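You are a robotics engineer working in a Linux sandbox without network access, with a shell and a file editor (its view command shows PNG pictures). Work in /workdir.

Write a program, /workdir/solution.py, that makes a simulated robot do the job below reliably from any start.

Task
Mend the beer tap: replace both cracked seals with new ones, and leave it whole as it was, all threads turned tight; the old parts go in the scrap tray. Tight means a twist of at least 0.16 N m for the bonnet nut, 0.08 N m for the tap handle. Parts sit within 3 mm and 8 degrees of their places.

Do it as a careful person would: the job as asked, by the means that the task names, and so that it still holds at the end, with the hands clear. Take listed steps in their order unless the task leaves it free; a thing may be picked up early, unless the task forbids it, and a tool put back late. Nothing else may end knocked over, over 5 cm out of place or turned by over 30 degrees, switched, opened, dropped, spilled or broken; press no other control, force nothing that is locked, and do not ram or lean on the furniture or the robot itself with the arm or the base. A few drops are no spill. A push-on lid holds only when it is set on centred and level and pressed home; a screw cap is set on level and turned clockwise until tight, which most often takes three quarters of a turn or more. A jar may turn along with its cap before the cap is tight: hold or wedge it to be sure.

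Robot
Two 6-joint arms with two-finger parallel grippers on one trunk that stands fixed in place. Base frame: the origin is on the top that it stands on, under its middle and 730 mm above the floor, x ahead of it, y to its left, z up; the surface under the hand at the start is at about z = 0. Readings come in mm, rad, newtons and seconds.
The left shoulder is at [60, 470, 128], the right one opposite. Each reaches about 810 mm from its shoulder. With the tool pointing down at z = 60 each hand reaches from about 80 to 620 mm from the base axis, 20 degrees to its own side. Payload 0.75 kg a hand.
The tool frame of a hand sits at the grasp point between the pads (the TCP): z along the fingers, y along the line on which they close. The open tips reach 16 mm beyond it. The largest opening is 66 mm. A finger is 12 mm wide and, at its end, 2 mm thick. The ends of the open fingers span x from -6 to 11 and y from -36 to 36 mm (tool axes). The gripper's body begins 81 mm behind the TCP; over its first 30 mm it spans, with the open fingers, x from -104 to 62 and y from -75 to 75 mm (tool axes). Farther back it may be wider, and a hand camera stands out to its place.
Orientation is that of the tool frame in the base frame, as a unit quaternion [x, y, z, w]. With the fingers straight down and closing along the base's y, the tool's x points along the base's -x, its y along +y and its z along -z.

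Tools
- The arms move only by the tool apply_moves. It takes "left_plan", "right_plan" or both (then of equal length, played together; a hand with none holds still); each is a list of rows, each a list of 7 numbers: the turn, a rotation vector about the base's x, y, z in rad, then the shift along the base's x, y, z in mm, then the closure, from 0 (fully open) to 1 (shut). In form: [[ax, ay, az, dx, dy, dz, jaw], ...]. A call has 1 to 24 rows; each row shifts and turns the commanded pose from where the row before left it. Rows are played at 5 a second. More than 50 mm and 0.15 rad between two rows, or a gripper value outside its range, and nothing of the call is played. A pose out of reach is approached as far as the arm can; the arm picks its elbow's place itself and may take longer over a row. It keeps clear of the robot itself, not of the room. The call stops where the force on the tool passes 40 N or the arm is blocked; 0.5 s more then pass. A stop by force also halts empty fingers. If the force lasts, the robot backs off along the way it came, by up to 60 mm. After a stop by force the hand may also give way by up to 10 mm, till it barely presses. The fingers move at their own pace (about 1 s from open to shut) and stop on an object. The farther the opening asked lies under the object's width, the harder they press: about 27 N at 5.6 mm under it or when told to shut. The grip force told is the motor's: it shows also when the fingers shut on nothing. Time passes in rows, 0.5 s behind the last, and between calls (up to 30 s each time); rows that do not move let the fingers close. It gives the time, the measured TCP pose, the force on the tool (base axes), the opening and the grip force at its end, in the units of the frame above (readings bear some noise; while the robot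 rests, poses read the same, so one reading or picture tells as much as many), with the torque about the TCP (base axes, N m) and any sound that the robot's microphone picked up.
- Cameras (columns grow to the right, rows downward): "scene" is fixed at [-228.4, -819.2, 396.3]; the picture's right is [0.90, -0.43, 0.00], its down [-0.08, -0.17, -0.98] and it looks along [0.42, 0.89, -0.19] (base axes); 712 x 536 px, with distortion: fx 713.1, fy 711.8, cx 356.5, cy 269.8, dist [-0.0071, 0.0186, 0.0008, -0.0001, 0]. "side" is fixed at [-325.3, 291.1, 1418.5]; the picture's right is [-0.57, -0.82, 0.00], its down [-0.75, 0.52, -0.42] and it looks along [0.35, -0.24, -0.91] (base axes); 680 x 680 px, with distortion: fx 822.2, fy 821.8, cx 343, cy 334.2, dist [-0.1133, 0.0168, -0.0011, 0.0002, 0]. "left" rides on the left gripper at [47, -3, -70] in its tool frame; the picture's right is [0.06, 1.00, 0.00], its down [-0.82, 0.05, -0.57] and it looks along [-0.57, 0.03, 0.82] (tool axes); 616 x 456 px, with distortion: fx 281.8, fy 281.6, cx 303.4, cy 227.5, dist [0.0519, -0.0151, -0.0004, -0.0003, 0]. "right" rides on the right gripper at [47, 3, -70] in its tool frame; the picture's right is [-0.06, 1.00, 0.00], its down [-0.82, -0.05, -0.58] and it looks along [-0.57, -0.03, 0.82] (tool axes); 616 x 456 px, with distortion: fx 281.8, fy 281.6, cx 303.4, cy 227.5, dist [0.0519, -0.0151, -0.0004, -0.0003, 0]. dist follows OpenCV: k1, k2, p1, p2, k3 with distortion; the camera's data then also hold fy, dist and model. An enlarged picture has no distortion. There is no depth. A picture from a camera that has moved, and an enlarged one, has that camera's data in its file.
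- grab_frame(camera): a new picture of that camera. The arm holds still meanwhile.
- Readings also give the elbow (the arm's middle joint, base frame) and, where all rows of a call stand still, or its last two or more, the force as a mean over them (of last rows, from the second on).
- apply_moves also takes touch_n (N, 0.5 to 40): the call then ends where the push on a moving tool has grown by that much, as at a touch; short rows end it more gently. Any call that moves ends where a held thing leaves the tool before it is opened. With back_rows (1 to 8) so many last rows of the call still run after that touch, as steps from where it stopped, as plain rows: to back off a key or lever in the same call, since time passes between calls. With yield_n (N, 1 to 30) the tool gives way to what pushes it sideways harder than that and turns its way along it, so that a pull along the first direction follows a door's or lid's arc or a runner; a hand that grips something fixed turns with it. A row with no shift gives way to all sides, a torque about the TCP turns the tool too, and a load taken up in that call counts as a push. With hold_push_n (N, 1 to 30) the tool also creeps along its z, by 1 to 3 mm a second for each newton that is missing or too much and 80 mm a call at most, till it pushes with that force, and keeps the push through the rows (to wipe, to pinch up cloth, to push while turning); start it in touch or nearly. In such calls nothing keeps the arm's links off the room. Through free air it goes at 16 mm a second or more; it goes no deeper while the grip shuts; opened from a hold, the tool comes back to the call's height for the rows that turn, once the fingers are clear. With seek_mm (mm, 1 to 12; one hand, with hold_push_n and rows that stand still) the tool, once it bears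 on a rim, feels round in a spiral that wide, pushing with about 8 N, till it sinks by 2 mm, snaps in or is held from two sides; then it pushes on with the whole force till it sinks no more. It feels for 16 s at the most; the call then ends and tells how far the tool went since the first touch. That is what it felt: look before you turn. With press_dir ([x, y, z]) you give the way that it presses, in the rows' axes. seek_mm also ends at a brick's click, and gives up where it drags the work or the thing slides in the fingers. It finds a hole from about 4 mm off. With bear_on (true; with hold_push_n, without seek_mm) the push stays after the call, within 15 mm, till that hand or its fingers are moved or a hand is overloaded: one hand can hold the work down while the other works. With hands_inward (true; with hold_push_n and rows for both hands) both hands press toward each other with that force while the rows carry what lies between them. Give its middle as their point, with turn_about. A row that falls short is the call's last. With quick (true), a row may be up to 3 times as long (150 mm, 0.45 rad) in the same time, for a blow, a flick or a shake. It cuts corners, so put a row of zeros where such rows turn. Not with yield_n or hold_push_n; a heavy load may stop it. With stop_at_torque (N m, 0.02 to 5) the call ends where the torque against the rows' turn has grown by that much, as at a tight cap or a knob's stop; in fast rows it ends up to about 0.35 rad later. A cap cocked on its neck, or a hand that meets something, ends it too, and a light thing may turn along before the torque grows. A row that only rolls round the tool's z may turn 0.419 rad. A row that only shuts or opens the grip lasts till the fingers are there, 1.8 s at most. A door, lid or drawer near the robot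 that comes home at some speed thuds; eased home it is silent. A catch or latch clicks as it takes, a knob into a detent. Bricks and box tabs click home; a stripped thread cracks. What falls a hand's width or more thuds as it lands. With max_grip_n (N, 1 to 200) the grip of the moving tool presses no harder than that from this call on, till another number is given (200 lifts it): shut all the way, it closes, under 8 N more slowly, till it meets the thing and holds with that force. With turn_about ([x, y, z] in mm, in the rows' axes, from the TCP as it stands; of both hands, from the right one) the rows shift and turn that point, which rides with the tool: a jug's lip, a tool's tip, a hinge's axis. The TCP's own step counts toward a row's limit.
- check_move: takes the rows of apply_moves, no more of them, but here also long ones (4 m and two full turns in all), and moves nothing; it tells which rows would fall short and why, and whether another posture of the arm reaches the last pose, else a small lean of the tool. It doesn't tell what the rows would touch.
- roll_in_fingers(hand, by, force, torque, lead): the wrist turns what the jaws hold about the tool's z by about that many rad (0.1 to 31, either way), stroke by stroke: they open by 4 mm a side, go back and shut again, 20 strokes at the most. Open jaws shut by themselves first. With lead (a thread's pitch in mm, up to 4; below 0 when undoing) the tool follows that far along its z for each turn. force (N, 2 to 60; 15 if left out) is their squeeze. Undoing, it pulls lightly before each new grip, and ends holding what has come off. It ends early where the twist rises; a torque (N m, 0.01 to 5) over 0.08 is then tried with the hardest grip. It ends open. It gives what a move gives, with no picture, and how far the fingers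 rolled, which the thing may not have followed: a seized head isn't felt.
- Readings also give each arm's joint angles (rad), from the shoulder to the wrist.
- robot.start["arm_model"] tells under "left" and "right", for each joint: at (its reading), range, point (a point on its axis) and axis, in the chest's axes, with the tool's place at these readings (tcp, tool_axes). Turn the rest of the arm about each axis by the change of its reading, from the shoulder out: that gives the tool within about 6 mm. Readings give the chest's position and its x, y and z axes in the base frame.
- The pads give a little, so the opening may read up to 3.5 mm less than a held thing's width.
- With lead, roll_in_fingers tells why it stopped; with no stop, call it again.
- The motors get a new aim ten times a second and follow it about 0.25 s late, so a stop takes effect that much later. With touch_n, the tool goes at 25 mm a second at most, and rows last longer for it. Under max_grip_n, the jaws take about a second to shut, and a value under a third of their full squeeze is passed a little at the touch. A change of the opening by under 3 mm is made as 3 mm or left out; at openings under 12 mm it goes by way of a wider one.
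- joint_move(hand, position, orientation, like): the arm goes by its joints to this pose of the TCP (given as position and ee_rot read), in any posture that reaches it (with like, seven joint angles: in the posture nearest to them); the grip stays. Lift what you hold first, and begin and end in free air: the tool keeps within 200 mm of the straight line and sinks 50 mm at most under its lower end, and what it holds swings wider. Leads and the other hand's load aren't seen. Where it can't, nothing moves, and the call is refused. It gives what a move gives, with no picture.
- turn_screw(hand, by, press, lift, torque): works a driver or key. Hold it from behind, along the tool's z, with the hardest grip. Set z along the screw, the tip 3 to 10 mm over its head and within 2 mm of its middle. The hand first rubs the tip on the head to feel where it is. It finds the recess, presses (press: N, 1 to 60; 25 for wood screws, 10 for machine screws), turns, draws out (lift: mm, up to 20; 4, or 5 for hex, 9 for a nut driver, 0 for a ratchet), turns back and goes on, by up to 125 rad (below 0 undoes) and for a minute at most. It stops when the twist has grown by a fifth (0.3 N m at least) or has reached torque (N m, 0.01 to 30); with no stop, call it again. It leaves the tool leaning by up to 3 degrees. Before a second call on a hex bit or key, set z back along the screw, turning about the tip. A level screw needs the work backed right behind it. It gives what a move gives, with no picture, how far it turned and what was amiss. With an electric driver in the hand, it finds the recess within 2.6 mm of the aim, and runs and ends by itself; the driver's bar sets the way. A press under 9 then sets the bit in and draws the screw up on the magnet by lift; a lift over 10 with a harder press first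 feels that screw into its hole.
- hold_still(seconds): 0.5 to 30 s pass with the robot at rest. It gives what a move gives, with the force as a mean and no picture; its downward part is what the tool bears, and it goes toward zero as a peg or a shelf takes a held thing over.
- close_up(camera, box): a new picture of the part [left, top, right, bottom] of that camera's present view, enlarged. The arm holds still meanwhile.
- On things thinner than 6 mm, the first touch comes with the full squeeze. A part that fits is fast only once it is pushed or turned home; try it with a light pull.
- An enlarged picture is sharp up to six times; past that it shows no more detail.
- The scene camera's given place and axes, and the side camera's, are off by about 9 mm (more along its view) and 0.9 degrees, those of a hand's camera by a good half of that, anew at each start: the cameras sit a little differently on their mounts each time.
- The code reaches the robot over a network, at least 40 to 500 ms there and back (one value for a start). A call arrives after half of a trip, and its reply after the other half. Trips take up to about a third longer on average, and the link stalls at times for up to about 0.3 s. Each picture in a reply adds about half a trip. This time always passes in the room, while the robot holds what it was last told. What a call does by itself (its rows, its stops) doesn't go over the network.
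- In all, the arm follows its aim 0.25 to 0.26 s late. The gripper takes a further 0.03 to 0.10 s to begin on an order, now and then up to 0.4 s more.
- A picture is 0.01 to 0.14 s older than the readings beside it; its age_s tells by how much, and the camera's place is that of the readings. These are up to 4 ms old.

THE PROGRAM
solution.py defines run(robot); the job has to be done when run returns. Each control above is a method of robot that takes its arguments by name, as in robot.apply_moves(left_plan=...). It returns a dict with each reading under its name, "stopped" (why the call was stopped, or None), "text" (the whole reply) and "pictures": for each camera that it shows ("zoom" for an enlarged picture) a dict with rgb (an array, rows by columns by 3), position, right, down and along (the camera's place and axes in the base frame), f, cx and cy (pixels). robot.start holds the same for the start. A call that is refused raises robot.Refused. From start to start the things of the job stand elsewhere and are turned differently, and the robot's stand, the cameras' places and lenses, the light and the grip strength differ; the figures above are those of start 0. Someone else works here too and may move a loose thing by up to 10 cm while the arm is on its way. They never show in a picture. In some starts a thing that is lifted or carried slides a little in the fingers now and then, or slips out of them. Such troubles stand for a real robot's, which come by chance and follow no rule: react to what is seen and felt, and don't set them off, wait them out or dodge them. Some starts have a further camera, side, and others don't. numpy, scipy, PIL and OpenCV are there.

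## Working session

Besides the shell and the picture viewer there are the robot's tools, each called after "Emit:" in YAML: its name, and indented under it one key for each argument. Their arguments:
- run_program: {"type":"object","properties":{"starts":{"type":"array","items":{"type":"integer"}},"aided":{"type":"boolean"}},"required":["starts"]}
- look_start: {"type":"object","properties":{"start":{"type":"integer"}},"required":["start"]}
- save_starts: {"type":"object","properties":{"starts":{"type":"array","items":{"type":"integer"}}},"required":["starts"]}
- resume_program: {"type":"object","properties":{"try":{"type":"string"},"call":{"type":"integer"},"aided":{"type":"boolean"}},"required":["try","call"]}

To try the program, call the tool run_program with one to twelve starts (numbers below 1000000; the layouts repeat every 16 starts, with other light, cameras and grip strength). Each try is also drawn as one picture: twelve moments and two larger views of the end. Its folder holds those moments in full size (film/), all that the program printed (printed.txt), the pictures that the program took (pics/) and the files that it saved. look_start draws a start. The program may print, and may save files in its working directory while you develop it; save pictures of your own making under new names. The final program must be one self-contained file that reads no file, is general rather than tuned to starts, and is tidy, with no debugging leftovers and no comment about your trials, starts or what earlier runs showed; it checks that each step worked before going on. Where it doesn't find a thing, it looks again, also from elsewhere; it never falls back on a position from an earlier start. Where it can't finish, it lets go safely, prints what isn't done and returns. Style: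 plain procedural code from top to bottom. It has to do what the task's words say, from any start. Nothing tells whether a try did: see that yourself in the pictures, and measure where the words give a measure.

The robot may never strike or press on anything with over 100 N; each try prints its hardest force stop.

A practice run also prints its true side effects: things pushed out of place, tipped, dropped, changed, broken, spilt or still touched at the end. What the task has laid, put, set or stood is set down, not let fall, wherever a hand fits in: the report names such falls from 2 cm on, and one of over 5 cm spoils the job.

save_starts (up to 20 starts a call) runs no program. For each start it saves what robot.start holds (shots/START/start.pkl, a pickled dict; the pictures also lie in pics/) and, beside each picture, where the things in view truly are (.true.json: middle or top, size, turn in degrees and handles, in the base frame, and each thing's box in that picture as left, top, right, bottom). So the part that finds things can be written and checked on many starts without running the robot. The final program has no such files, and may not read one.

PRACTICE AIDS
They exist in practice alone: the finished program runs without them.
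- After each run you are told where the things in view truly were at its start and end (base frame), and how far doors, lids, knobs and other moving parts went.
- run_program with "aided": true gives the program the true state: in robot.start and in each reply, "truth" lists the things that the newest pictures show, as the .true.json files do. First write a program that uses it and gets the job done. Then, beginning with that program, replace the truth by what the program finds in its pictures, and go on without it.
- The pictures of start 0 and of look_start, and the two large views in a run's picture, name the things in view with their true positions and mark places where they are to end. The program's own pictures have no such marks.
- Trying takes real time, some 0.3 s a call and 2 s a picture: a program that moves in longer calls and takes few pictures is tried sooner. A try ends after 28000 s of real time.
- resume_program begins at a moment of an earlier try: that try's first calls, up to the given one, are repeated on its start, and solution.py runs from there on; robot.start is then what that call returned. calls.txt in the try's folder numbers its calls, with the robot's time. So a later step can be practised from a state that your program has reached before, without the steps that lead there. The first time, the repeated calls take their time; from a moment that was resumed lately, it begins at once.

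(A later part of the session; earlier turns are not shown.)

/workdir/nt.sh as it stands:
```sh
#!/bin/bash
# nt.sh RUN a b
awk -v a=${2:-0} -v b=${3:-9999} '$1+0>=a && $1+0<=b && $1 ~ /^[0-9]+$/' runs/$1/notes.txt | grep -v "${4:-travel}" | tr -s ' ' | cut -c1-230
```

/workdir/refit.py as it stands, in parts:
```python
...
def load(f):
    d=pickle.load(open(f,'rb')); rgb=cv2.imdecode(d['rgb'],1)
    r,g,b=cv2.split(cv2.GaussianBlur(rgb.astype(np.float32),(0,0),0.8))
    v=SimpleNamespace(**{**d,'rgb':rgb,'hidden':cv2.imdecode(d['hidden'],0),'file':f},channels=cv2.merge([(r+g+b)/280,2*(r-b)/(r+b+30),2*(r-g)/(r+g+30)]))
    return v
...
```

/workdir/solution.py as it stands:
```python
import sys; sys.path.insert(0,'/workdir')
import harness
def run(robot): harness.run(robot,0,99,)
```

```bash
cd /workdir; ./nt.sh 075_start74 415 530 'settled|down|travel' | cut -c1-170; echo; ./nt.sh 075_start72 225 260 'settled|down|travel' | cut -c1-170;  echo; ./nt.sh 075_start72 325 460 'settled|down|travel' | cut -c1-170
```

```text
419 pinch 21.40 19.50 2.03 -0.73
424 pinch 21.90 21.90 0.87 0.07
429 pinch 21.40 21.30 1.27 0.27
434 pinch 20.90 19.70 2.43 0.37
434 gap 19.70
437 in hand 0.00 35 [5.0 0.0 21.2] [-0.0 -0.1 0.0]
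439 in hand 0.00 35 [5.0 0.0 21.2] [-0.0 -0.1 0.0]
442 TROUBLE the upper new seal isn't in the fingers
444 FIND upper new seal
445 travel left [355.5 113.2 64.5] via [103.9 64.5] merit 0.00
448 loose upper new seal 0.99 [358.3 111.2 7.3] 34 33329994322242005400006600
448 ready? left 11.88
448 TAKE left upper new seal
449 grip 11.58 [-15.0 -9.0 0.0 51.4]
449 travel left [358.3 119.7 59.2] via [62.5 59.2] merit 0.00
452 loose upper new seal 0.96 [357.0 110.7 6.2] 36 9
455 settled 0 [-0.6 1.0 0.7] lag [1.3 0.1 2.8] [-0.6 -0.1 0.1] elbow 1.65 [-0.1 -0.1 -0.3]
457 part upper new seal 0.86 [0.1 0.3 -0.3] [0.3 -0.0 -0.0]
458 settled 0 [-0.3 0.1 0.2] lag [1.1 0.2 2.9] [-0.5 -0.2 -0.1] elbow 1.67 [0.1 -0.1 -0.4]
463 pinch 21.40 21.40 1.03 -1.81
468 pinch 20.90 21.00 1.17 -2.01
473 pinch 20.40 19.20 3.13 -2.01
478 pinch 20.90 19.50 2.47 -2.01
483 pinch 21.40 19.80 2.60 -2.41
485 settled 0 [-0.4 0.1 -0.8] lag [0.9 0.2 2.5] [-0.5 -0.2 -0.0] elbow 1.66 [-0.1 -0.2 0.0]
489 pinch 21.90 22.40 1.13 -0.91
489 gap 22.40
492 in hand 0.00 35 [5.5 0.0 18.2] [-0.0 24.0 0.0]
494 in hand 0.00 35 [5.5 0.0 18.2] [-0.0 24.0 0.0]
497 TROUBLE the upper new seal isn't in the fingers
499 FIND upper new seal
500 travel left [356.0 115.7 64.5] via [105.4 64.5] merit 0.00
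503 loose upper new seal 0.98 [323.9 170.2 1.1] 4 09000000067565000700000700
503 ready? left 5.88
503 TAKE left upper new seal
504 grip 5.58 [-0.0 -0.0 0.0 -0.0]
504 travel left [326.8 170.2 53.9] via [60.9 53.9] merit -0.86
507 loose upper new seal 0.86 [324.2 172.5 -1.3] 2 8
510 settled 0 [0.1 0.8 -1.2] lag [0.9 0.6 1.9] [-0.5 -0.1 -0.1] elbow 1.65 [0.2 0.2 -0.1]
512 part upper new seal 0.67 [0.1 0.2 0.2] [-0.4 -0.0 0.0]
513 settled 0 [0.4 0.4 -0.5] lag [1.2 0.8 1.7] [-0.4 -0.0 -0.0] elbow 1.67 [0.1 0.2 0.1]
518 pinch 21.40 21.00 3.03 -0.52
518 gap 21.00
521 in hand 1.00 5 [2.1 0.1 18.9] [0.2 0.8 -0.0]
521 travel left [278.2 50.8 183.3] via [197.8 197.8] merit 0.00
523 ERR upper new seal [5.2 -1.1 -1.5] tool [-5.2 -1.1 1.5]
523 settled 0 [-0.3 1.2 -2.9] lag [1.0 1.4 -0.2] [-0.6 -0.1 0.2] elbow 0.94 [-0.4 -0.2 0.4]
525 in hand 0.99 5 [2.2 0.1 18.6] [0.2 1.0 -0.0]
527 tap left 0.83 226 [-4.4 1.2 1.4] [0.6 0.4 -0.9]

225 down 0.50 [0.3 -0.8 1.4] 0.80
226 down -1.00 [0.0 -0.8 -0.7] 0.80
230 loose upper cracked seal 0.81 [279.4 -194.4 3.3] 2 78435777554034000400000030
230 TRUTH [(w seal,192,105,5,74,0),( lever,124,-2,110,-94,4),(w seal,110,286,11,-175,36),(et nut,171,-196,20,-132,0),(handle,127,-115,35,-160,0),(d seal,283,-191,9,-166,0
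230 == 4 lay a new seal ready
230 right costs [np.float64(9.793730931229344), inf] [np.False_, np.False_]
230 TRUTH [(w seal,192,105,5,74,0),( lever,124,-2,110,-94,4),(w seal,110,286,11,-175,36),(et nut,171,-196,20,-132,0),(handle,127,-115,35,-160,0),(d seal,283,-191,9,-166,0
230 == 5 draw the lever out
230 TAKE left lever
231 grip 2.46 [0.0 -0.0 0.0 -87.4]
231 travel right [230.0 -360.0 200.0] via [50.9 200.0] merit 0.00
232 travel left [124.7 -5.1 178.5] via [198.6 178.5] merit -0.17
235 tap left 0.41 165 [6.2 1.7 -2.1] [-1.2 -1.5 -0.7]
235 tap left 0.64 249 [11.3 2.4 -2.8] [-1.6 -0.5 -0.9]
237 part lever 0.24 [-3.4 3.6 -0.9] [1.2 -0.9 0.0]
237 TROUBLE the lever isn't where it was
239 FIND lever
240 travel left [230.0 360.0 200.0] via [228.9 200.0] merit 0.00
241 travel right [124.6 -3.6 198.5] via [196.5 198.5] merit 0.00
244 tap right 0.78 341 [-1.1 -1.1 -0.4] [0.4 -0.4 0.2]
246 part lever 0.54 [-0.2 -1.9 -0.4] [-0.5 0.2 0.0]
247 travel right [230.0 -360.0 200.0] via [198.0 200.0] merit 0.00
248 travel left [124.6 -3.6 198.5] via [198.3 198.5] merit 0.00
251 tap left 0.54 221 [6.7 1.3 -2.8] [-0.9 -1.5 -0.7]
251 tap left 0.80 325 [8.7 1.5 -3.2] [-1.0 -1.6 -0.7]
253 part lever 0.69 [0.0 -1.6 -1.4] [2.1 -0.5 0.0]
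253 TAKE left lever
254 grip 4.16 [-13.8 -1.2 0.0 -87.5]
254 travel left [124.3 -8.1 177.6] via [196.1 177.6] merit 0.00
257 tap left 0.70 243 [-0.1 0.0 -1.6] [-0.4 0.4 -0.6]
259 part lever 0.78 [-0.1 -0.5 0.5] [1.8 -0.3 0.0]

329 pinch 21.40 21.60 1.07 -2.33
333 settled 2 [0.5 -0.4 -0.3] lag [-1.7 2.8 1.0] [0.9 -0.5 0.3] elbow 1.16 [-0.1 -0.2 0.1]
337 pinch 21.40 20.40 2.50 -0.13
342 pinch 21.40 21.80 1.07 -0.93
347 pinch 21.40 20.00 2.63 -1.43
352 pinch 21.90 22.20 0.67 -1.13
357 pinch 21.40 21.40 1.07 -1.93
362 pinch 20.90 20.80 1.20 -2.13
367 pinch 20.40 21.20 1.27 -1.83
372 pinch 19.90 19.60 5.00 -1.83
372 gap 19.60
375 in hand 0.00 7 [1.8 -0.0 17.7] [0.0 0.2 -0.0]
377 in hand 0.00 7 [1.8 -0.0 17.7] [0.0 0.2 -0.0]
380 TROUBLE the lower cracked seal isn't in the fingers
382 FIND lower cracked seal
383 travel right [124.6 -3.6 153.0] via [194.5 153.0] merit 0.00
386 tap right 0.86 320 [-0.1 -0.2 -0.3] [0.1 0.0 0.1]
388 askew lower cracked seal [0.0 0.0 0.0 0.0 32.8 42.4 47.7 73.4 39.1] [-0.0 -1.7 2.6] 13.40
388 travel right [277.5 -215.0 150.0] via [150.9 150.0] merit 0.00
391 tray [0.0 -2.5 0.0]
391 ready? right 9.52
391 TAKE right lower cracked seal
392 grip 9.82 [13.4 0.4 -0.0 2.5]
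392 travel right [127.6 -9.7 145.1] via [144.2 145.1] merit 0.00
395 tap right 0.84 288 [1.0 0.5 2.0] [-0.3 1.0 0.0]
397 askew lower cracked seal [35.9 0.0 0.0 0.0 0.0 40.0 53.8 76.2 40.6] [-0.0 -1.8 2.6] 13.27
400 settled 0 [-0.4 1.1 -0.9] lag [-1.9 3.4 0.6] [0.6 -0.5 0.2] elbow 1.42 [-0.4 0.1 -0.0]
402 tap right 0.85 280 [0.2 -0.1 -0.2] [0.0 0.1 -0.1]
404 part lower cracked seal 0.69 [0.1 -0.1 -0.5] [0.2 -0.1 -0.0]
405 settled 0 [0.1 -0.3 -0.5] lag [-1.8 3.3 0.3] [0.6 -0.5 0.3] elbow 1.44 [-0.1 -0.0 0.1]
410 pinch 21.40 20.40 1.67 -1.90
415 pinch 21.40 21.40 1.03 -2.20
420 pinch 21.40 21.80 1.10 -2.60
423 settled 1 [-0.0 -0.3 -0.5] lag [-1.7 3.4 1.8] [0.7 -0.3 0.1] elbow 1.43 [0.0 0.3 -0.2]
427 pinch 21.40 20.40 1.87 0.30
432 pinch 21.40 21.80 1.20 -0.40
437 pinch 21.40 20.00 2.50 -0.60
442 pinch 21.40 21.40 1.40 -1.30
447 pinch 21.40 21.60 1.07 -1.20
452 pinch 21.40 21.60 1.27 -1.10
457 pinch 20.90 21.00 1.33 -1.20
```

```bash
cd /workdir && cat > tmp/snd.py <<'EOF'
import pickle,glob,sys,collections,re
for d in sorted(glob.glob('runs/'+sys.argv[1]+'*')):
    L=pickle.load(open(d+'/log.pkl','rb'))
    keys=collections.Counter(k for _,_,r in L for k in r)
    odd=[(i,k,str(r[k])[:60]) for i,(_,_,r) in enumerate(L) for k in r if keys[k]<len(L)/4 and k not in('arm_model',) and 'mean' not in k and i]
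    st=[(i,r['stopped'][:25]) for i,(_,_,r) in enumerate(L) if r.get('stopped')]
    N=open(d+'/notes.txt').read()
    tw=[l.split('twists')[1].strip() for l in N.split('\n') if 'twists' in l]
    print(d[5:],odd[:6],st,tw)
EOF
python tmp/snd.py 075 | cut -c1-900
```

```text
075_start61 [(5, '1.02 times; it has an f, cx and cy of its own', ''), (7, '1.02 times; it has an f, cx and cy of its own', ''), (10, '1.02 times; it has an f, cx and cy of its own', ''), (13, '1.02 times; it has an f, cx and cy of its own', ''), (16, '1.02 times; it has an f, cx and cy of its own', ''), (18, "right joints allow a turn about the tool's z of", '[1.396, -4.538]')] [(542, 'stopped in row 11 (left h'), (554, 'stopped in row 2 (left ha'), (630, 'stopped in row 14 (left h')] ['[22.0 32.0 32.0 6.0 24.0 35.0]', '[16.0 32.0 27.0 31.0 33.0 36.0]', '[10.0 17.0 14.0 30.0 45.0 47.0]']
075_start63 [(5, '1.02 times; it has an f, cx and cy of its own', ''), (7, '1.02 times; it has an f, cx and cy of its own', ''), (10, '1.02 times; it has an f, cx and cy of its own', ''), (13, '1.02 times; it has an f, cx and cy of its own', ''), (16, '1.02 times; it has an f, cx and cy of its own', ''), (18, "right joints allow a turn about the tool's z of", '[1.396, -4.538]')] [(552, 'stopped in row 12 (left h'), (632, 'stopped in row 14 (left h')] ['[20.0 31.0 31.0 49.0 58.0 55.0]', '[3.0 14.0 21.0 36.0 36.0 39.0]']
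075_start66 [(3, "left joints allow a turn about the tool's z of", '[4.538, -1.396]'), (5, '1.02 times; it has an f, cx and cy of its own', ''), (7, '1.02 times; it has an f, cx and cy of its own', ''), (8, "left joints allow a turn about the tool's z of", '[4.363, -1.745]'), (10, '1.02 times; it has an f, cx and cy of its own', ''), (11, "left joints allow a turn about the tool's z of", '[4.014, -1.92]')] [(517, 'stopped in row 10 (right '), (591, 'stopped in row 15 (right ')] ['[45.0 65.0 62.0 58.0 49.0 51.0]', '[2.0 15.0 19.0 28.0 40.0 45.0]']
075_start68 [(3, "left joints allow a turn about the tool's z of", '[4.538, -1.396]'), (5, '1.02 times; it has an f, cx and cy of its own', ''), (7, '1.02 times; it has an f, cx and cy of its own', ''), (8, "left joints allow a turn about the tool's z of", '[4.363, -1.745]'), (10, '1.02 times; it has an f, cx and cy of its own', ''), (11, "left joints allow a turn about the tool's z of", '[4.014, -1.92]')] [(537, 'stopped in row 10 (right '), (548, 'stopped in row 2 (right h'), (559, 'stopped in row 2 (right h'), (638, 'stopped in row 15 (right ')] ['[15.0 27.0 30.0 35.0 28.0 19.0]', '[25.0 26.0 21.0 18.0 29.0 35.0]', '[21.0 27.0 24.0 20.0 32.0 32.0]', '[20.0 34.0 50.0 53.0 40.0 51.0]']
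075_start69 [(3, "left joints allow a turn about the tool's z of", '[4.538, -1.396]'), (5, '1.02 times; it has an f, cx and cy of its own', ''), (7, '1.02 times; it has an f, cx and cy of its own', ''), (8, "left joints allow a turn about the tool's z of", '[4.363, -1.745]'), (10, '1.02 times; it has an f, cx and cy of its own', ''), (11, "left joints allow a turn about the tool's z of", '[4.014, -1.92]')] [(549, 'stopped in row 11 (right '), (631, 'stopped in row 14 (right ')] ['[22.0 33.0 35.0 42.0 64.0 74.0]', '[14.0 19.0 23.0 33.0 56.0 45.0]']
075_start70 [(3, "left joints allow a turn about the tool's z of", '[4.538, -1.396]'), (5, '1.02 times; it has an f, cx and cy of its own', ''), (7, '1.02 times; it has an f, cx and cy of its own', ''), (8, "left joints allow a turn about the tool's z of", '[4.363, -1.745]'), (10, '1.02 times; it has an f, cx and cy of its own', ''), (11, "left joints allow a turn about the tool's z of", '[4.014, -1.92]')] [(549, 'stopped in row 12 (right '), (626, 'stopped in row 15 (right ')] ['[12.0 41.0 61.0 67.0 65.0 68.0]', '[3.0 12.0 19.0 40.0 38.0 38.0]']
075_start71 [(3, "left joints allow a turn about the tool's z of", '[4.538, -1.396]'), (5, '1.02 times; it has an f, cx and cy of its own', ''), (7, '1.02 times; it has an f, cx and cy of its own', ''), (8, "left joints allow a turn about the tool's z of", '[4.363, -1.745]'), (10, '1.02 times; it has an f, cx and cy of its own', ''), (11, "left joints allow a turn about the tool's z of", '[4.014, -1.92]')] [(550, 'stopped in row 10 (right '), (631, 'stopped in row 14 (right ')] ['[32.0 35.0 32.0 54.0 61.0 56.0]', '[8.0 19.0 20.0 16.0 23.0 27.0]']
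075_start72 [(3, "left joints allow a turn about the tool's z of", '[4.538, -1.396]'), (5, '1.02 times; it has an f, cx and cy of its own', ''), (7, '1.02 times; it has an f, cx and cy of its own', ''), (8, "left joints allow a turn about the tool's z of", '[4.363, -1.745]'), (10, '1.02 times; it has an f, cx and cy of its own', ''), (11, "left joints allow a turn about the tool's z of", '[4.014, -1.92]')] [(733, 'stopped in row 10 (right '), (810, 'stopped in row 15 (right ')] ['[30.0 33.0 79.0 69.0 50.0 43.0]', '[2.0 16.0 22.0 41.0 51.0 53.0]']
075_start73 [(3, "left joints allow a turn about the tool's z of", '[4.538, -1.396]'), (5, '1.02 times; it has an f, cx and cy of its own', ''), (7, '1.02 times; it has an f, cx and cy of its own', ''), (8, "left joints allow a turn about the tool's z of", '[4.363, -1.745]'), (10, '1.02 times; it has an f, cx and cy of its own', ''), (11, "left joints allow a turn about the tool's z of", '[4.014, -1.92]')] [(317, 'stopped in row 2 (right h'), (639, 'stopped in row 13 (right '), (711, 'stopped in row 15 (right ')] ['[7.0 42.0 59.0 61.0 56.0 31.0]', '[-3.0 -3.0 11.0 17.0 31.0 41.0]']
075_start74 [(5, '1.02 times; it has an f, cx and cy of its own', ''), (7, '1.02 times; it has an f, cx and cy of its own', ''), (10, '1.02 times; it has an f, cx and cy of its own', ''), (13, '1.02 times; it has an f, cx and cy of its own', ''), (16, '1.02 times; it has an f, cx and cy of its own', ''), (18, "right joints allow a turn about the tool's z of", '[1.396, -4.538]')] [(616, 'stopped in row 12 (left h'), (686, 'stopped in row 15 (left h')] ['[13.0 40.0 35.0 74.0 77.0 73.0]', '[8.0 16.0 27.0 45.0 52.0 49.0]']
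```

```bash
cd /workdir && cp -r src src_ctx11 && cp final.py solution.py && python -c "import solution" && grep -n -i "note(\|keep(\|audit\|DEV\|debug" solution.py | head; awk 'length>160' solution.py | wc -l; awk 'length>140' solution.py | wc -l
```

```text
0
20
```

```bash
cd /workdir && cat > tmp/snd.py <<'EOF'
import pickle,glob,sys,collections,re
for d in sorted(glob.glob('runs/'+sys.argv[1]+'*')):
    L=pickle.load(open(d+'/log.pkl','rb'))
    print(d[5:],[(i,m) for i,(_,_,r) in enumerate(L) for m in re.findall(r'[^\n]*(?:sound|thud|click|cracks|heard)[^\n]*',r.get('text',''))][:5])
EOF
python tmp/snd.py 07[25] | cut -c1-400
```

```text
072_start60 []
072_start61 []
072_start62 []
072_start63 []
072_start64 []
072_start65 []
072_start67 []
072_start74 [(308, 'heard: thud')]
075_start61 []
075_start63 []
075_start66 []
075_start68 []
075_start69 []
075_start70 []
075_start71 []
075_start72 []
075_start73 []
075_start74 []
```

Emit:
run_program:
  starts: [100,101,102,103,104,105,106,107,108,109,110,111]

```text
start 100: the program ran to its end; ended at 969 s after 620 calls; force stops 0; side effects: none; picture: runs/076_start100/film.png
truly, at the start (base frame, mm): new seal middle [279.0, 222.0, 5.0], turned -170.0 degrees; tap lever middle [175.0, -50.0, 109.0], turned -90.0 degrees; new seal middle [255.0, 141.0, 5.0], turned -134.0 degrees; bonnet nut middle [175.0, -50.0, 103.0], turned -90.0 degrees; tap handle middle [175.0, -50.0, 175.0], turned -90.0 degrees; tap scrap top [128.0, -266.0, 4.0], turned -89.0 degrees; leaflet middle [409.0, -106.0, 133.0], turned -88.0 degrees; spares block middle [174.0, 163.0, 8.0], turned -92.0 degrees; scrap tray middle [128.0, -266.0, 13.0], turned -89.0 degrees
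truly, at the end (base frame, mm): new seal middle [176.0, -51.0, 113.0], turned -85.0 degrees; tap lever middle [175.0, -51.0, 109.0], turned -90.0 degrees; new seal middle [175.0, -50.0, 93.0], turned -22.0 degrees; bonnet nut middle [175.0, -50.0, 103.0], turned 104.0 degrees; tap handle middle [175.0, -52.0, 175.0], turned 68.0 degrees; cracked seal middle [131.0, -290.0, 9.0], turned -49.0 degrees; cracked seal middle [130.0, -242.0, 9.0], turned -139.0 degrees; tap scrap top [128.0, -266.0, 4.0], turned -89.0 degrees; scrap tray middle [128.0, -266.0, 13.0], turned -89.0 degrees; spares block middle [174.0, 163.0, 8.0], turned -92.0 degrees; leaflet middle [409.0, -106.0, 133.0], turned -88.0 degrees
The tap is mended.

start 101: the program ran to its end; ended at 1298 s after 674 calls; force stops 0; side effects: none; picture: runs/076_start101/film.png
truly, at the start (base frame, mm): new seal middle [271.0, 112.0, 5.0], turned -19.0 degrees; tap lever middle [225.0, 0.0, 109.0], turned -90.0 degrees; new seal middle [298.0, 213.0, 5.0], turned 154.0 degrees; bonnet nut middle [225.0, 0.0, 103.0], turned -90.0 degrees; tap handle middle [225.0, 0.0, 175.0], turned -90.0 degrees; tap scrap top [134.0, -193.0, 4.0], turned -110.0 degrees; leaflet middle [479.0, 95.0, 133.0], turned -97.0 degrees; spares block middle [157.0, 235.0, 8.0], turned -96.0 degrees; scrap tray middle [134.0, -193.0, 13.0], turned -110.0 degrees
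truly, at the end (base frame, mm): new seal middle [226.0, 0.0, 93.0], turned 67.0 degrees; tap lever middle [225.0, 0.0, 109.0], turned -89.0 degrees; new seal middle [225.0, 0.0, 113.0], turned 140.0 degrees; bonnet nut middle [225.0, 0.0, 103.0], turned 97.0 degrees; tap handle middle [225.0, 0.0, 175.0], turned 68.0 degrees; cracked seal middle [129.0, -214.0, 9.0], turned -65.0 degrees; cracked seal middle [141.0, -173.0, 9.0], turned -49.0 degrees; tap scrap top [134.0, -193.0, 4.0], turned -110.0 degrees; spares block middle [157.0, 235.0, 8.0], turned -96.0 degrees; scrap tray middle [134.0, -193.0, 13.0], turned -110.0 degrees; leaflet middle [479.0, 95.0, 133.0], turned -97.0 degrees
The tap is mended.

start 102: the program ran to its end; ended at 1112 s after 713 calls; force stops 0; side effects: none; picture: runs/076_start102/film.png
truly, at the start (base frame, mm): new seal middle [304.0, 284.0, 5.0], turned -72.0 degrees; tap lever middle [275.0, -50.0, 109.0], turned -90.0 degrees; new seal middle [174.0, 6.0, 5.0], turned -10.0 degrees; bonnet nut middle [275.0, -50.0, 103.0], turned -90.0 degrees; tap handle middle [275.0, -50.0, 175.0], turned -90.0 degrees; tap scrap top [292.0, -284.0, 4.0], turned -63.0 degrees; spares block middle [190.0, 137.0, 8.0], turned -55.0 degrees; scrap tray middle [292.0, -284.0, 13.0], turned -63.0 degrees; leaflet middle [535.0, -81.0, 133.0], turned -76.0 degrees
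truly, at the end (base frame, mm): new seal middle [275.0, -50.0, 113.0], turned 12.0 degrees; tap lever middle [274.0, -50.0, 109.0], turned -89.0 degrees; new seal middle [275.0, -50.0, 93.0], turned 54.0 degrees; bonnet nut middle [275.0, -50.0, 103.0], turned 102.0 degrees; tap handle middle [274.0, -50.0, 175.0], turned 64.0 degrees; cracked seal middle [301.0, -303.0, 9.0], turned -104.0 degrees; cracked seal middle [278.0, -261.0, 9.0], turned -100.0 degrees; tap scrap top [292.0, -284.0, 4.0], turned -63.0 degrees; scrap tray middle [292.0, -284.0, 13.0], turned -63.0 degrees; spares block middle [190.0, 137.0, 8.0], turned -55.0 degrees; leaflet middle [535.0, -81.0, 133.0], turned -76.0 degrees
The tap is mended.

start 103: the program ran to its end; ended at 1049 s after 624 calls; force stops 0; side effects: none; picture: runs/076_start103/film.png
truly, at the start (base frame, mm): new seal middle [97.0, 110.0, 5.0], turned -1.0 degrees; tap lever middle [125.0, 0.0, 109.0], turned -90.0 degrees; new seal middle [259.0, 280.0, 5.0], turned -28.0 degrees; bonnet nut middle [125.0, 0.0, 103.0], turned -90.0 degrees; tap handle middle [125.0, 0.0, 175.0], turned -90.0 degrees; tap scrap top [151.0, -184.0, 4.0], turned -102.0 degrees; leaflet middle [358.0, -17.0, 133.0], turned -84.0 degrees; spares block middle [99.0, 244.0, 8.0], turned -83.0 degrees
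truly, at the end (base frame, mm): new seal middle [125.0, 0.0, 93.0], turned 45.0 degrees; tap lever middle [125.0, -1.0, 110.0], turned -91.0 degrees; new seal middle [126.0, -1.0, 113.0], turned -29.0 degrees; bonnet nut middle [125.0, 0.0, 103.0], turned 108.0 degrees; tap handle middle [125.0, -2.0, 175.0], turned 70.0 degrees; cracked seal middle [148.0, -206.0, 9.0], turned -53.0 degrees; tap scrap top [151.0, -184.0, 4.0], turned -102.0 degrees; spares block middle [99.0, 244.0, 8.0], turned -83.0 degrees; scrap tray middle [151.0, -184.0, 13.0], turned -102.0 degrees; leaflet middle [358.0, -17.0, 133.0], turned -84.0 degrees
The tap is mended.

start 104: the program ran to its end; ended at 1290 s after 762 calls; force stops 0; side effects: none; picture: runs/076_start104/film.png
truly, at the start (base frame, mm): new seal middle [192.0, 105.0, 5.0], turned 74.0 degrees; tap lever middle [125.0, 0.0, 109.0], turned -90.0 degrees; new seal middle [110.0, 286.0, 11.0], turned -175.0 degrees; bonnet nut middle [125.0, 0.0, 103.0], turned -90.0 degrees; tap handle middle [125.0, 0.0, 175.0], turned -90.0 degrees; tap scrap top [284.0, -213.0, 4.0], turned -95.0 degrees; leaflet middle [351.0, 96.0, 133.0], turned -97.0 degrees; scrap tray middle [284.0, -213.0, 13.0], turned -95.0 degrees; spares block middle [89.0, 218.0, 8.0], turned -84.0 degrees
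truly, at the end (base frame, mm): new seal middle [124.0, 1.0, 93.0], turned 156.0 degrees; tap lever middle [125.0, -1.0, 109.0], turned -90.0 degrees; new seal middle [126.0, -1.0, 113.0], turned -52.0 degrees; bonnet nut middle [125.0, 0.0, 103.0], turned 106.0 degrees; tap handle middle [125.0, -2.0, 175.0], turned 72.0 degrees; cracked seal middle [280.0, -237.0, 9.0], turned -99.0 degrees; cracked seal middle [281.0, -189.0, 9.0], turned -161.0 degrees; tap scrap top [284.0, -213.0, 4.0], turned -95.0 degrees; scrap tray middle [284.0, -213.0, 13.0], turned -95.0 degrees; spares block middle [88.0, 218.0, 8.0], turned -83.0 degrees; leaflet middle [351.0, 96.0, 133.0], turned -97.0 degrees
The tap is mended.

start 105: the program ran to its end; ended at 1068 s after 638 calls; force stops 0; side effects: none; picture: runs/076_start105/film.png
truly, at the start (base frame, mm): new seal middle [261.0, 200.0, 5.0], turned -57.0 degrees; tap lever middle [175.0, -50.0, 109.0], turned -90.0 degrees; new seal middle [258.0, -23.0, 13.0], turned 24.0 degrees; bonnet nut middle [175.0, -50.0, 103.0], turned -90.0 degrees; tap handle middle [175.0, -50.0, 175.0], turned -90.0 degrees; tap scrap top [217.0, -260.0, 4.0], turned -80.0 degrees; scrap tray middle [217.0, -260.0, 13.0], turned -80.0 degrees; leaflet middle [426.0, -15.0, 133.0], turned -84.0 degrees
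truly, at the end (base frame, mm): new seal middle [175.0, -51.0, 113.0], turned 31.0 degrees; tap lever middle [175.0, -51.0, 109.0], turned -89.0 degrees; new seal middle [175.0, -51.0, 93.0], turned 168.0 degrees; bonnet nut middle [175.0, -50.0, 103.0], turned 104.0 degrees; tap handle middle [175.0, -52.0, 175.0], turned 78.0 degrees; cracked seal middle [225.0, -285.0, 9.0], turned -145.0 degrees; cracked seal middle [215.0, -241.0, 9.0], turned -130.0 degrees; tap scrap top [217.0, -260.0, 4.0], turned -81.0 degrees; scrap tray middle [217.0, -260.0, 13.0], turned -81.0 degrees; spares block middle [120.0, 61.0, 8.0], turned -115.0 degrees; leaflet middle [426.0, -15.0, 133.0], turned -84.0 degrees
The tap is mended.

start 106: the program ran to its end; ended at 1303 s after 770 calls; force stops 0; side effects: none; picture: runs/076_start106/film.png
truly, at the start (base frame, mm): new seal middle [354.0, 111.0, 11.0], turned 109.0 degrees; tap lever middle [275.0, 50.0, 109.0], turned -90.0 degrees; new seal middle [145.0, 49.0, 5.0], turned -161.0 degrees; bonnet nut middle [275.0, 50.0, 103.0], turned -90.0 degrees; tap handle middle [275.0, 50.0, 175.0], turned -90.0 degrees; tap scrap top [275.0, -164.0, 4.0], turned -58.0 degrees; spares block middle [238.0, 242.0, 8.0], turned -58.0 degrees; leaflet middle [542.0, 112.0, 133.0], turned -93.0 degrees; narrow segment middle [313.0, -743.0, 13.0], turned -98.0 degrees; scrap tray middle [275.0, -164.0, 13.0], turned -58.0 degrees; narrow segment middle [208.0, -747.0, 13.0], turned -79.0 degrees
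truly, at the end (base frame, mm): new seal middle [275.0, 50.0, 113.0], turned 53.0 degrees; tap lever middle [275.0, 50.0, 109.0], turned -91.0 degrees; new seal middle [274.0, 51.0, 93.0], turned 112.0 degrees; bonnet nut middle [275.0, 50.0, 103.0], turned 113.0 degrees; tap handle middle [275.0, 50.0, 175.0], turned 67.0 degrees; cracked seal middle [292.0, -179.0, 9.0], turned -59.0 degrees; cracked seal middle [263.0, -151.0, 9.0], turned 144.0 degrees; tap scrap top [275.0, -164.0, 4.0], turned -58.0 degrees; spares block middle [238.0, 242.0, 8.0], turned -58.0 degrees; scrap tray middle [275.0, -164.0, 13.0], turned -58.0 degrees; leaflet middle [542.0, 112.0, 133.0], turned -93.0 degrees; narrow segment middle [208.0, -747.0, 13.0], turned -79.0 degrees; narrow segment middle [313.0, -743.0, 13.0], turned -98.0 degrees
Mishap: the upper cracked seal isn't where it was.
Mishap: the upper new seal can't be lined up with the tap.
The tap is mended.

start 107: the program ran to its end; ended at 981 s after 626 calls; force stops 0; side effects: none; picture: runs/076_start107/film.png
truly, at the start (base frame, mm): new seal middle [213.0, 148.0, 5.0], turned 74.0 degrees; tap lever middle [175.0, 50.0, 109.0], turned -90.0 degrees; new seal middle [285.0, 82.0, 5.0], turned -149.0 degrees; bonnet nut middle [175.0, 50.0, 103.0], turned -90.0 degrees; tap handle middle [175.0, 50.0, 175.0], turned -90.0 degrees; tap scrap top [136.0, -222.0, 4.0], turned -96.0 degrees; leaflet middle [418.0, 44.0, 133.0], turned -90.0 degrees; spares block middle [108.0, 143.0, 8.0], turned -126.0 degrees; scrap tray middle [136.0, -222.0, 13.0], turned -96.0 degrees
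truly, at the end (base frame, mm): new seal middle [175.0, 50.0, 113.0], turned 36.0 degrees; tap lever middle [175.0, 50.0, 109.0], turned -94.0 degrees; new seal middle [175.0, 50.0, 93.0], turned -67.0 degrees; bonnet nut middle [175.0, 50.0, 103.0], turned 101.0 degrees; tap handle middle [175.0, 50.0, 175.0], turned 60.0 degrees; cracked seal middle [130.0, -245.0, 9.0], turned -54.0 degrees; cracked seal middle [136.0, -195.0, 9.0], turned -142.0 degrees; tap scrap top [136.0, -222.0, 4.0], turned -96.0 degrees; scrap tray middle [136.0, -222.0, 13.0], turned -96.0 degrees; spares block middle [108.0, 143.0, 8.0], turned -126.0 degrees; leaflet middle [418.0, 44.0, 133.0], turned -90.0 degrees; narrow segment middle [213.0, -743.0, 13.0], turned -98.0 degrees; narrow segment middle [108.0, -747.0, 13.0], turned -79.0 degrees
The tap is mended.

start 108: the program ran to its end; ended at 1108 s after 726 calls; force stops 0; side effects: none; picture: runs/076_start108/film.png
truly, at the start (base frame, mm): new seal middle [159.0, 337.0, 5.0], turned -180.0 degrees; new seal middle [111.0, 164.0, 5.0], turned 109.0 degrees; bonnet nut middle [175.0, 50.0, 103.0], turned -90.0 degrees; tap handle middle [175.0, 50.0, 175.0], turned -90.0 degrees; tap scrap top [187.0, -197.0, 4.0], turned -84.0 degrees; leaflet middle [421.0, 92.0, 133.0], turned -97.0 degrees; spares block middle [237.0, 268.0, 8.0], turned -106.0 degrees; narrow segment middle [213.0, -743.0, 13.0], turned -98.0 degrees; scrap tray middle [187.0, -197.0, 13.0], turned -84.0 degrees
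truly, at the end (base frame, mm): new seal middle [176.0, 50.0, 113.0], turned -129.0 degrees; new seal middle [175.0, 50.0, 93.0], turned 109.0 degrees; bonnet nut middle [175.0, 50.0, 103.0], turned 98.0 degrees; tap handle middle [176.0, 50.0, 175.0], turned 75.0 degrees; cracked seal middle [194.0, -224.0, 9.0], turned -150.0 degrees; cracked seal middle [190.0, -168.0, 9.0], turned -166.0 degrees; tap scrap top [187.0, -197.0, 4.0], turned -84.0 degrees; spares block middle [237.0, 268.0, 8.0], turned -106.0 degrees; scrap tray middle [187.0, -197.0, 13.0], turned -84.0 degrees; leaflet middle [421.0, 92.0, 133.0], turned -97.0 degrees
Mishap: the tap handle isn't on the tap.
The tap is mended.

start 109: the program ran to its end; ended at 1339 s after 673 calls; force stops 0; side effects: none; picture: runs/076_start109/film.png
truly, at the start (base frame, mm): new seal middle [186.0, 164.0, 5.0], turned -20.0 degrees; tap lever middle [275.0, 50.0, 109.0], turned -90.0 degrees; new seal middle [345.0, 120.0, 9.0], turned -162.0 degrees; bonnet nut middle [275.0, 50.0, 103.0], turned -90.0 degrees; tap handle middle [275.0, 50.0, 175.0], turned -90.0 degrees; tap scrap top [302.0, -168.0, 4.0], turned -119.0 degrees; spares block middle [333.0, 279.0, 8.0], turned -77.0 degrees; leaflet middle [543.0, 39.0, 133.0], turned -80.0 degrees; narrow segment middle [313.0, -743.0, 13.0], turned -98.0 degrees; narrow segment middle [208.0, -747.0, 13.0], turned -79.0 degrees; scrap tray middle [302.0, -168.0, 13.0], turned -119.0 degrees
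truly, at the end (base frame, mm): new seal middle [274.0, 51.0, 93.0], turned -25.0 degrees; tap lever middle [274.0, 51.0, 109.0], turned -90.0 degrees; new seal middle [274.0, 50.0, 113.0], turned 106.0 degrees; bonnet nut middle [275.0, 50.0, 103.0], turned 111.0 degrees; tap handle middle [274.0, 51.0, 175.0], turned 49.0 degrees; cracked seal middle [287.0, -191.0, 9.0], turned 14.0 degrees; cracked seal middle [308.0, -149.0, 9.0], turned -45.0 degrees; tap scrap top [302.0, -168.0, 4.0], turned -119.0 degrees; spares block middle [333.0, 279.0, 8.0], turned -77.0 degrees; scrap tray middle [302.0, -168.0, 13.0], turned -119.0 degrees; narrow segment middle [313.0, -743.0, 13.0], turned -98.0 degrees
Mishap: the tap handle isn't where it was.
The tap is mended.

start 110: the program ran to its end; ended at 1275 s after 728 calls; force stops 0; side effects: none; picture: runs/076_start110/film.png
truly, at the start (base frame, mm): new seal middle [255.0, 259.0, 5.0], turned -88.0 degrees; tap lever middle [175.0, -50.0, 109.0], turned -90.0 degrees; new seal middle [227.0, 92.0, 5.0], turned -49.0 degrees; bonnet nut middle [175.0, -50.0, 103.0], turned -90.0 degrees; tap handle middle [175.0, -50.0, 175.0], turned -90.0 degrees; tap scrap top [193.0, -288.0, 4.0], turned -109.0 degrees; leaflet middle [399.0, -127.0, 133.0], turned -88.0 degrees; scrap tray middle [193.0, -288.0, 13.0], turned -109.0 degrees; spares block middle [116.0, 138.0, 8.0], turned -86.0 degrees
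truly, at the end (base frame, mm): new seal middle [175.0, -50.0, 93.0], turned 0.0 degrees; tap lever middle [174.0, -51.0, 109.0], turned -91.0 degrees; new seal middle [175.0, -51.0, 113.0], turned -67.0 degrees; bonnet nut middle [175.0, -50.0, 103.0], turned 115.0 degrees; tap handle middle [174.0, -51.0, 175.0], turned 79.0 degrees; cracked seal middle [186.0, -312.0, 9.0], turned -63.0 degrees; cracked seal middle [201.0, -268.0, 9.0], turned -60.0 degrees; tap scrap top [193.0, -288.0, 4.0], turned -109.0 degrees; scrap tray middle [193.0, -288.0, 13.0], turned -109.0 degrees; leaflet middle [399.0, -127.0, 133.0], turned -88.0 degrees; spares block middle [116.0, 138.0, 8.0], turned -86.0 degrees
The tap is mended.

start 111: the program ran to its end; ended at 1250 s after 621 calls; force stops 0; side effects: none; picture: runs/076_start111/film.png
truly, at the start (base frame, mm): new seal middle [218.0, 147.0, 5.0], turned 113.0 degrees; tap lever middle [175.0, 50.0, 109.0], turned -90.0 degrees; new seal middle [136.0, 98.0, 11.0], turned -112.0 degrees; bonnet nut middle [175.0, 50.0, 103.0], turned -90.0 degrees; tap handle middle [175.0, 50.0, 175.0], turned -90.0 degrees; tap scrap top [201.0, -168.0, 4.0], turned -80.0 degrees; leaflet middle [452.0, 132.0, 133.0], turned -82.0 degrees; spares block middle [247.0, 243.0, 8.0], turned -81.0 degrees; scrap tray middle [201.0, -168.0, 13.0], turned -80.0 degrees
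truly, at the end (base frame, mm): new seal middle [175.0, 51.0, 93.0], turned 112.0 degrees; tap lever middle [175.0, 51.0, 110.0], turned -88.0 degrees; new seal middle [175.0, 51.0, 113.0], turned -163.0 degrees; bonnet nut middle [175.0, 50.0, 103.0], turned 123.0 degrees; tap handle middle [175.0, 53.0, 175.0], turned 77.0 degrees; cracked seal middle [199.0, -192.0, 9.0], turned -133.0 degrees; cracked seal middle [192.0, -142.0, 9.0], turned -129.0 degrees; tap scrap top [201.0, -168.0, 4.0], turned -80.0 degrees; spares block middle [247.0, 243.0, 8.0], turned -81.0 degrees; scrap tray middle [201.0, -168.0, 13.0], turned -80.0 degrees; leaflet middle [452.0, 132.0, 133.0], turned -82.0 degrees; narrow segment middle [108.0, -747.0, 13.0], turned -79.0 degrees
The tap is mended.
```

```bash
cd /workdir; ls runs/076_start111; cat runs/076_start111/printed.txt; sed -n '505,621p' runs/076_start111/calls.txt | cut -c1-200 | head -70
```

```text
calls.txt
film
film.png
pics
printed.txt
solution.py
The tap is mended.
505 1003.8 s apply_moves
506 1005.5 s apply_moves
507 1006.9 s apply_moves
508 1008.4 s apply_moves
509 1012.2 s apply_moves
510 1013.7 s apply_moves
511 1015.5 s apply_moves
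512 1017.0 s apply_moves
513 1021.6 s apply_moves
514 1023.2 s apply_moves
515 1027.0 s apply_moves
516 1028.7 s apply_moves
517 1030.1 s apply_moves
518 1036.3 s apply_moves
519 1037.9 s apply_moves
520 1041.8 s apply_moves
521 1043.4 s apply_moves
522 1044.8 s apply_moves
523 1048.4 s apply_moves
524 1049.6 s apply_moves
525 1050.8 s apply_moves
526 1051.9 s apply_moves
527 1053.1 s apply_moves
528 1054.3 s apply_moves
529 1055.5 s apply_moves
530 1057.1 s apply_moves
531 1059.1 s apply_moves
532 1060.7 s hold_still
533 1061.2 s close_up
534 1063.3 s hold_still
535 1063.7 s close_up
536 1065.5 s apply_moves
537 1069.9 s apply_moves
538 1071.4 s hold_still
539 1071.9 s close_up
540 1076.2 s apply_moves
541 1077.6 s apply_moves
542 1080.2 s apply_moves
543 1082.9 s apply_moves
544 1084.4 s hold_still
545 1084.9 s close_up
546 1087.8 s apply_moves
547 1090.6 s apply_moves
548 1092.4 s apply_moves
549 1093.8 s apply_moves
550 1096.3 s apply_moves
551 1097.8 s hold_still
552 1098.2 s close_up
553 1103.0 s apply_moves
554 1106.0 s apply_moves
555 1109.1 s apply_moves
556 1110.6 s hold_still
557 1111.1 s close_up
558 1113.7 s hold_still
559 1114.3 s close_up
560 1117.3 s apply_moves
561 1120.2 s apply_moves
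562 1123.2 s apply_moves
563 1126.0 s apply_moves
564 1129.0 s apply_moves
565 1130.4 s apply_moves
566 1131.8 s apply_moves
567 1133.2 s apply_moves
568 1134.5 s apply_moves
569 1135.9 s apply_moves
570 1137.3 s apply_moves
571 1138.7 s apply_moves
572 1140.1 s apply_moves
573 1141.5 s apply_moves
574 1142.8 s apply_moves
```

View /workdir/runs/076_start103/film.png

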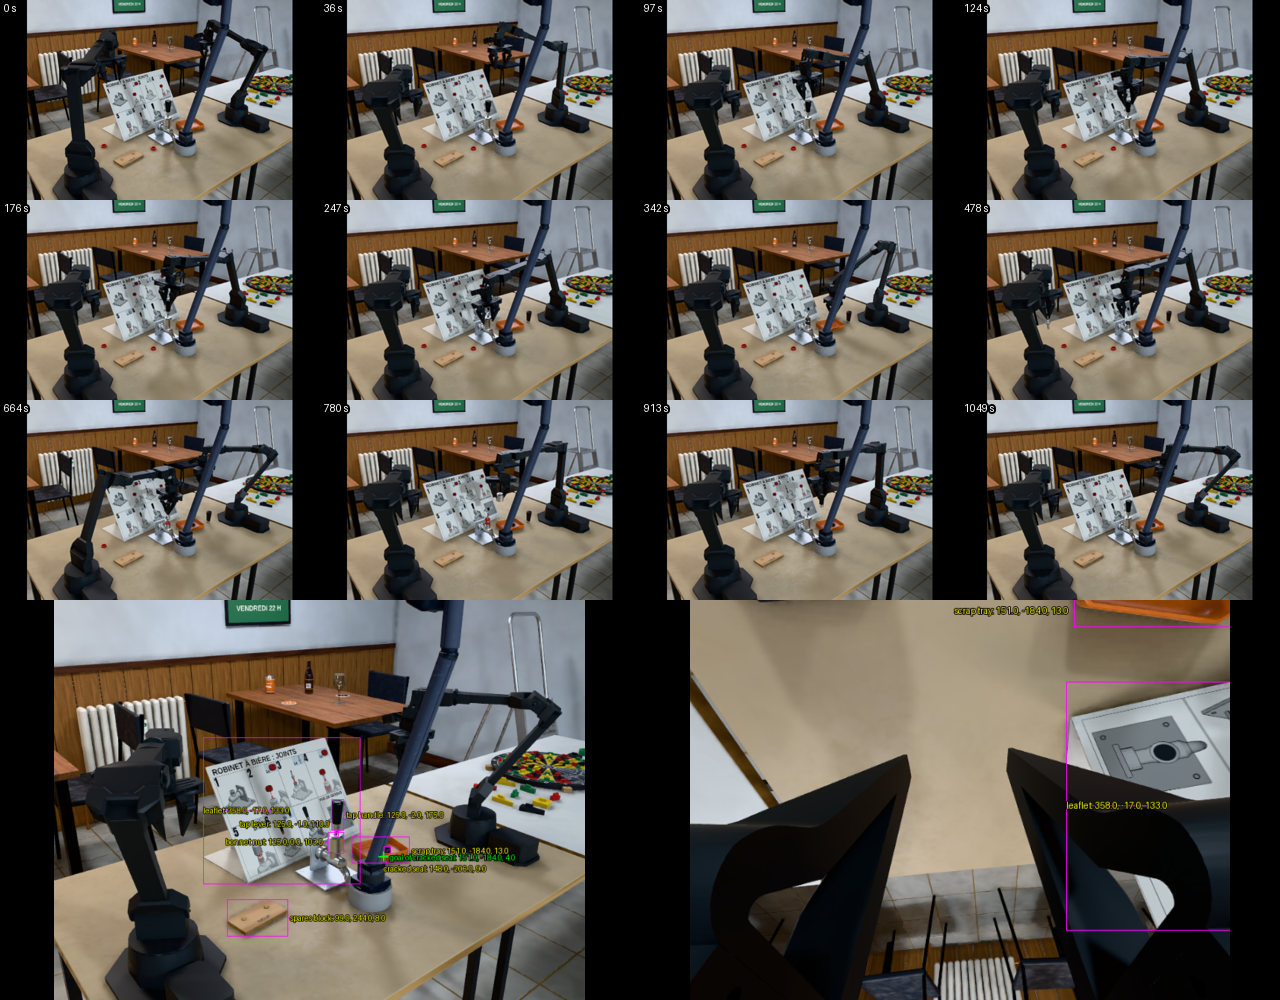

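```bash
cd /workdir && ls runs/076_start103/pics | grep png | wc -l; ls runs/076_start103/pics | grep png | sed -n '38,62p' | tr '\n' ' '; cat > tmp/nt1.py <<'EOF'
import pickle,glob,sys,re,os,numpy as np
from scipy.spatial.transform import Rotation as Ro
first=True
for d in sorted(glob.glob('runs/06[4-9]*')+glob.glob('runs/07[0-5]*')):
    if not os.path.exists(d+'/job11.pkl'): continue
    N=open(d+'/notes.txt').read().split('\n')
    i0=[i for i,l in enumerate(N) if '== 10 ' in l]; i1=[i for i,l in enumerate(N) if '== 11 ' in l]
    if not i0 or not i1: continue
    seg=N[i0[0]:i1[0]]
    tw=[(l.split()[0],l.split('twists')[1].strip().replace('.0','')) for l in seg if 'twists' in l]
    tr=[l for l in seg if 'TRUTH' in l][-1]
    m=re.search(r'\(et nut,([^)]*)\)',tr); hand=[l.split()[2] for l in seg if 'TAKE' in l][-1]
    print(d[5:],hand,m and m[1].split(',')[3],tw[-3:])
EOF
python tmp/nt1.py | tr -d "'" | sort -k3 -n | cut -c1-170; python - <<'EOF'
import pickle
L=pickle.load(open('/workdir/runs/075_start68/log.pkl','rb'))
for n,k,r in L[::-1]:
    if r.get('truth') and n=='close_up':
        for t in r['truth']: print({a:b for a,b in t.items() if a!='box'})
        break
EOF
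```

```text
88
276_zoom.png 282_zoom.png 284_zoom.png 290_zoom.png 292_zoom.png 304_zoom.png 308_zoom.png 313_zoom.png 315_zoom.png 320_zoom.png 322_zoom.png 337_zoom.png 341_zoom.png 350_zoom.png 355_zoom.png 357_zoom.png 363_zoom.png 377_zoom.png 382_zoom.png 384_zoom.png 397_zoom.png 399_zoom.png 404_zoom.png 410_zoom.png 412_zoom.png 072_start64 right 52 [(546, [39 68 74 72 72 49])]
068_start19 right 68 [(829, [32 63 55 51 31 25]), (841, [25 27 29 25 34 34])]
067_start34 right 88 [(513, [31 58 56 61 55 50])]
072_start65 right 90 [(582, [23 31 18 23 33 30]), (594, [18 25 29 31 32 54])]
068_start49 right 91 [(562, [27 36 31 37 71 50])]
068_start37 right 96 [(578, [20 33 34 40 59 58])]
075_start69 right 97 [(555, [22 33 35 42 64 74])]
066_start21 right 98 [(571, [17 33 34 56 61 54])]
066_start24 right 100 [(550, [36 34 73 65 66 64])]
066_start27 left 100 [(588, [23 37 27 55 54 59])]
068_start36 right 100 [(598, [37 60 65 65 61 63])]
075_start73 right 100 [(645, [7 42 59 61 56 31])]
066_start25 right 101 [(557, [18 29 31 32 42 53])]
075_start72 right 101 [(739, [30 33 79 69 50 43])]
066_start17 right 103 [(754, [25 38 32 69 94 84])]
067_start35 right 103 [(602, [18 30 33 40 38 51])]
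067_start43 left 103 [(606, [25 57 72 71 63 48])]
075_start63 left 103 [(558, [20 31 31 49 58 55])]
068_start59 left 105 [(594, [23 25 35 37 37 64])]
072_start62 right 105 [(568, [31 64 27 72 41 56])]
072_start67 right 105 [(542, [29 38 41 74 74 77])]
065_start15 left 106 [(518, [18 28 13 16 35 37])]
072_start60 left 106 [(572, [38 50 56 58 31 42])]
075_start66 right 108 [(523, [45 65 62 58 49 51])]
075_start70 right 108 [(555, [12 41 61 67 65 68])]
065_start4 right 109 [(514, [25 30 61 57 69 56])]
068_start58 left 109 [(689, [22 59 76 59 73 67])]
075_start68 right 109 [(543, [15 27 30 35 28 19]), (554, [25 26 21 18 29 35]), (565, [21 27 24 20 32 32])]
067_start38 right 110 [(575, [15 58 83 67 71 64])]
075_start71 right 110 [(556, [32 35 32 54 61 56])]
075_start74 left 110 [(622, [13 40 35 74 77 73])]
066_start16 right 111 [(550, [12 36 35 47 53 41])]
067_start45 left 111 [(583, [34 36 40 62 74 71])]
066_start26 left 112 [(714, [14 18 20 33 33 35])]
075_start61 left 112 [(548, [22 32 32 6 24 35]), (560, [16 32 27 31 33 36])]
065_start23 right 119 [(579, [26 34 24 14 3 34]), (591, [24 22 29 35 31 28]), (603, [22 30 33 35 52 61])]
067_start42 left 119 [(622, [14 21 24 27 31 32]), (633, [18 11 23 28 36 32])]
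065_start12 left 122 [(526, [22 33 61 71 68 64])]
065_start14 right 147 [(512, [14 29 31 36 31 61])]
068_start41 right 177 [(628, [25 34 29 47 52 67])]
{'name': 'new seal', 'centre': [175.0, -50.0, 113.0], 'size': [25.0, 25.0, 10.0], 'yaw': -76.0, 'tilt': 0, 'foot_top_z': [108.0, 118.0]}
{'name': 'tap lever', 'centre': [175.0, -50.0, 109.0], 'size': [23.0, 23.0, 77.0], 'yaw': -90.0, 'tilt': 0, 'foot_top_z': [71.0, 148.0]}
{'name': 'new seal', 'centre': [175.0, -50.0, 93.0], 'size': [25.0, 25.0, 10.0], 'yaw': -23.0, 'tilt': 0, 'foot_top_z': [88.0, 98.0]}
{'name': 'bonnet nut', 'centre': [175.0, -50.0, 103.0], 'size': [38.0, 38.0, 40.0], 'yaw': 109.0, 'tilt': 0, 'foot_top_z': [83.0, 123.0]}
{'name': 'tap handle', 'centre': [175.0, -50.0, 175.0], 'size': [29.0, 29.0, 70.0], 'yaw': 74.0, 'tilt': 0, 'foot_top_z': [140.0, 210.0]}
{'name': 'tap scrap', 'top': [128.0, -266.0, 4.0], 'size': [124.0, 94.0], 'yaw': -89.0}
{'name': 'spares block', 'centre': [174.0, 163.0, 8.0], 'size': [120.0, 65.0, 15.0], 'yaw': -92.0, 'tilt': 0, 'foot_top_z': [0.0, 15.0]}
{'name': 'leaflet', 'centre': [410.0, -105.0, 133.0], 'size': [420.0, 193.0, 265.0], 'yaw': -88.0, 'tilt': 0, 'foot_top_z': [0.0, 265.0]}
{'name': 'scrap tray', 'centre': [128.0, -266.0, 13.0], 'size': [130.0, 100.0, 25.0], 'yaw': -89.0, 'tilt': 0, 'foot_top_z': [0.0, 25.0]}
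```

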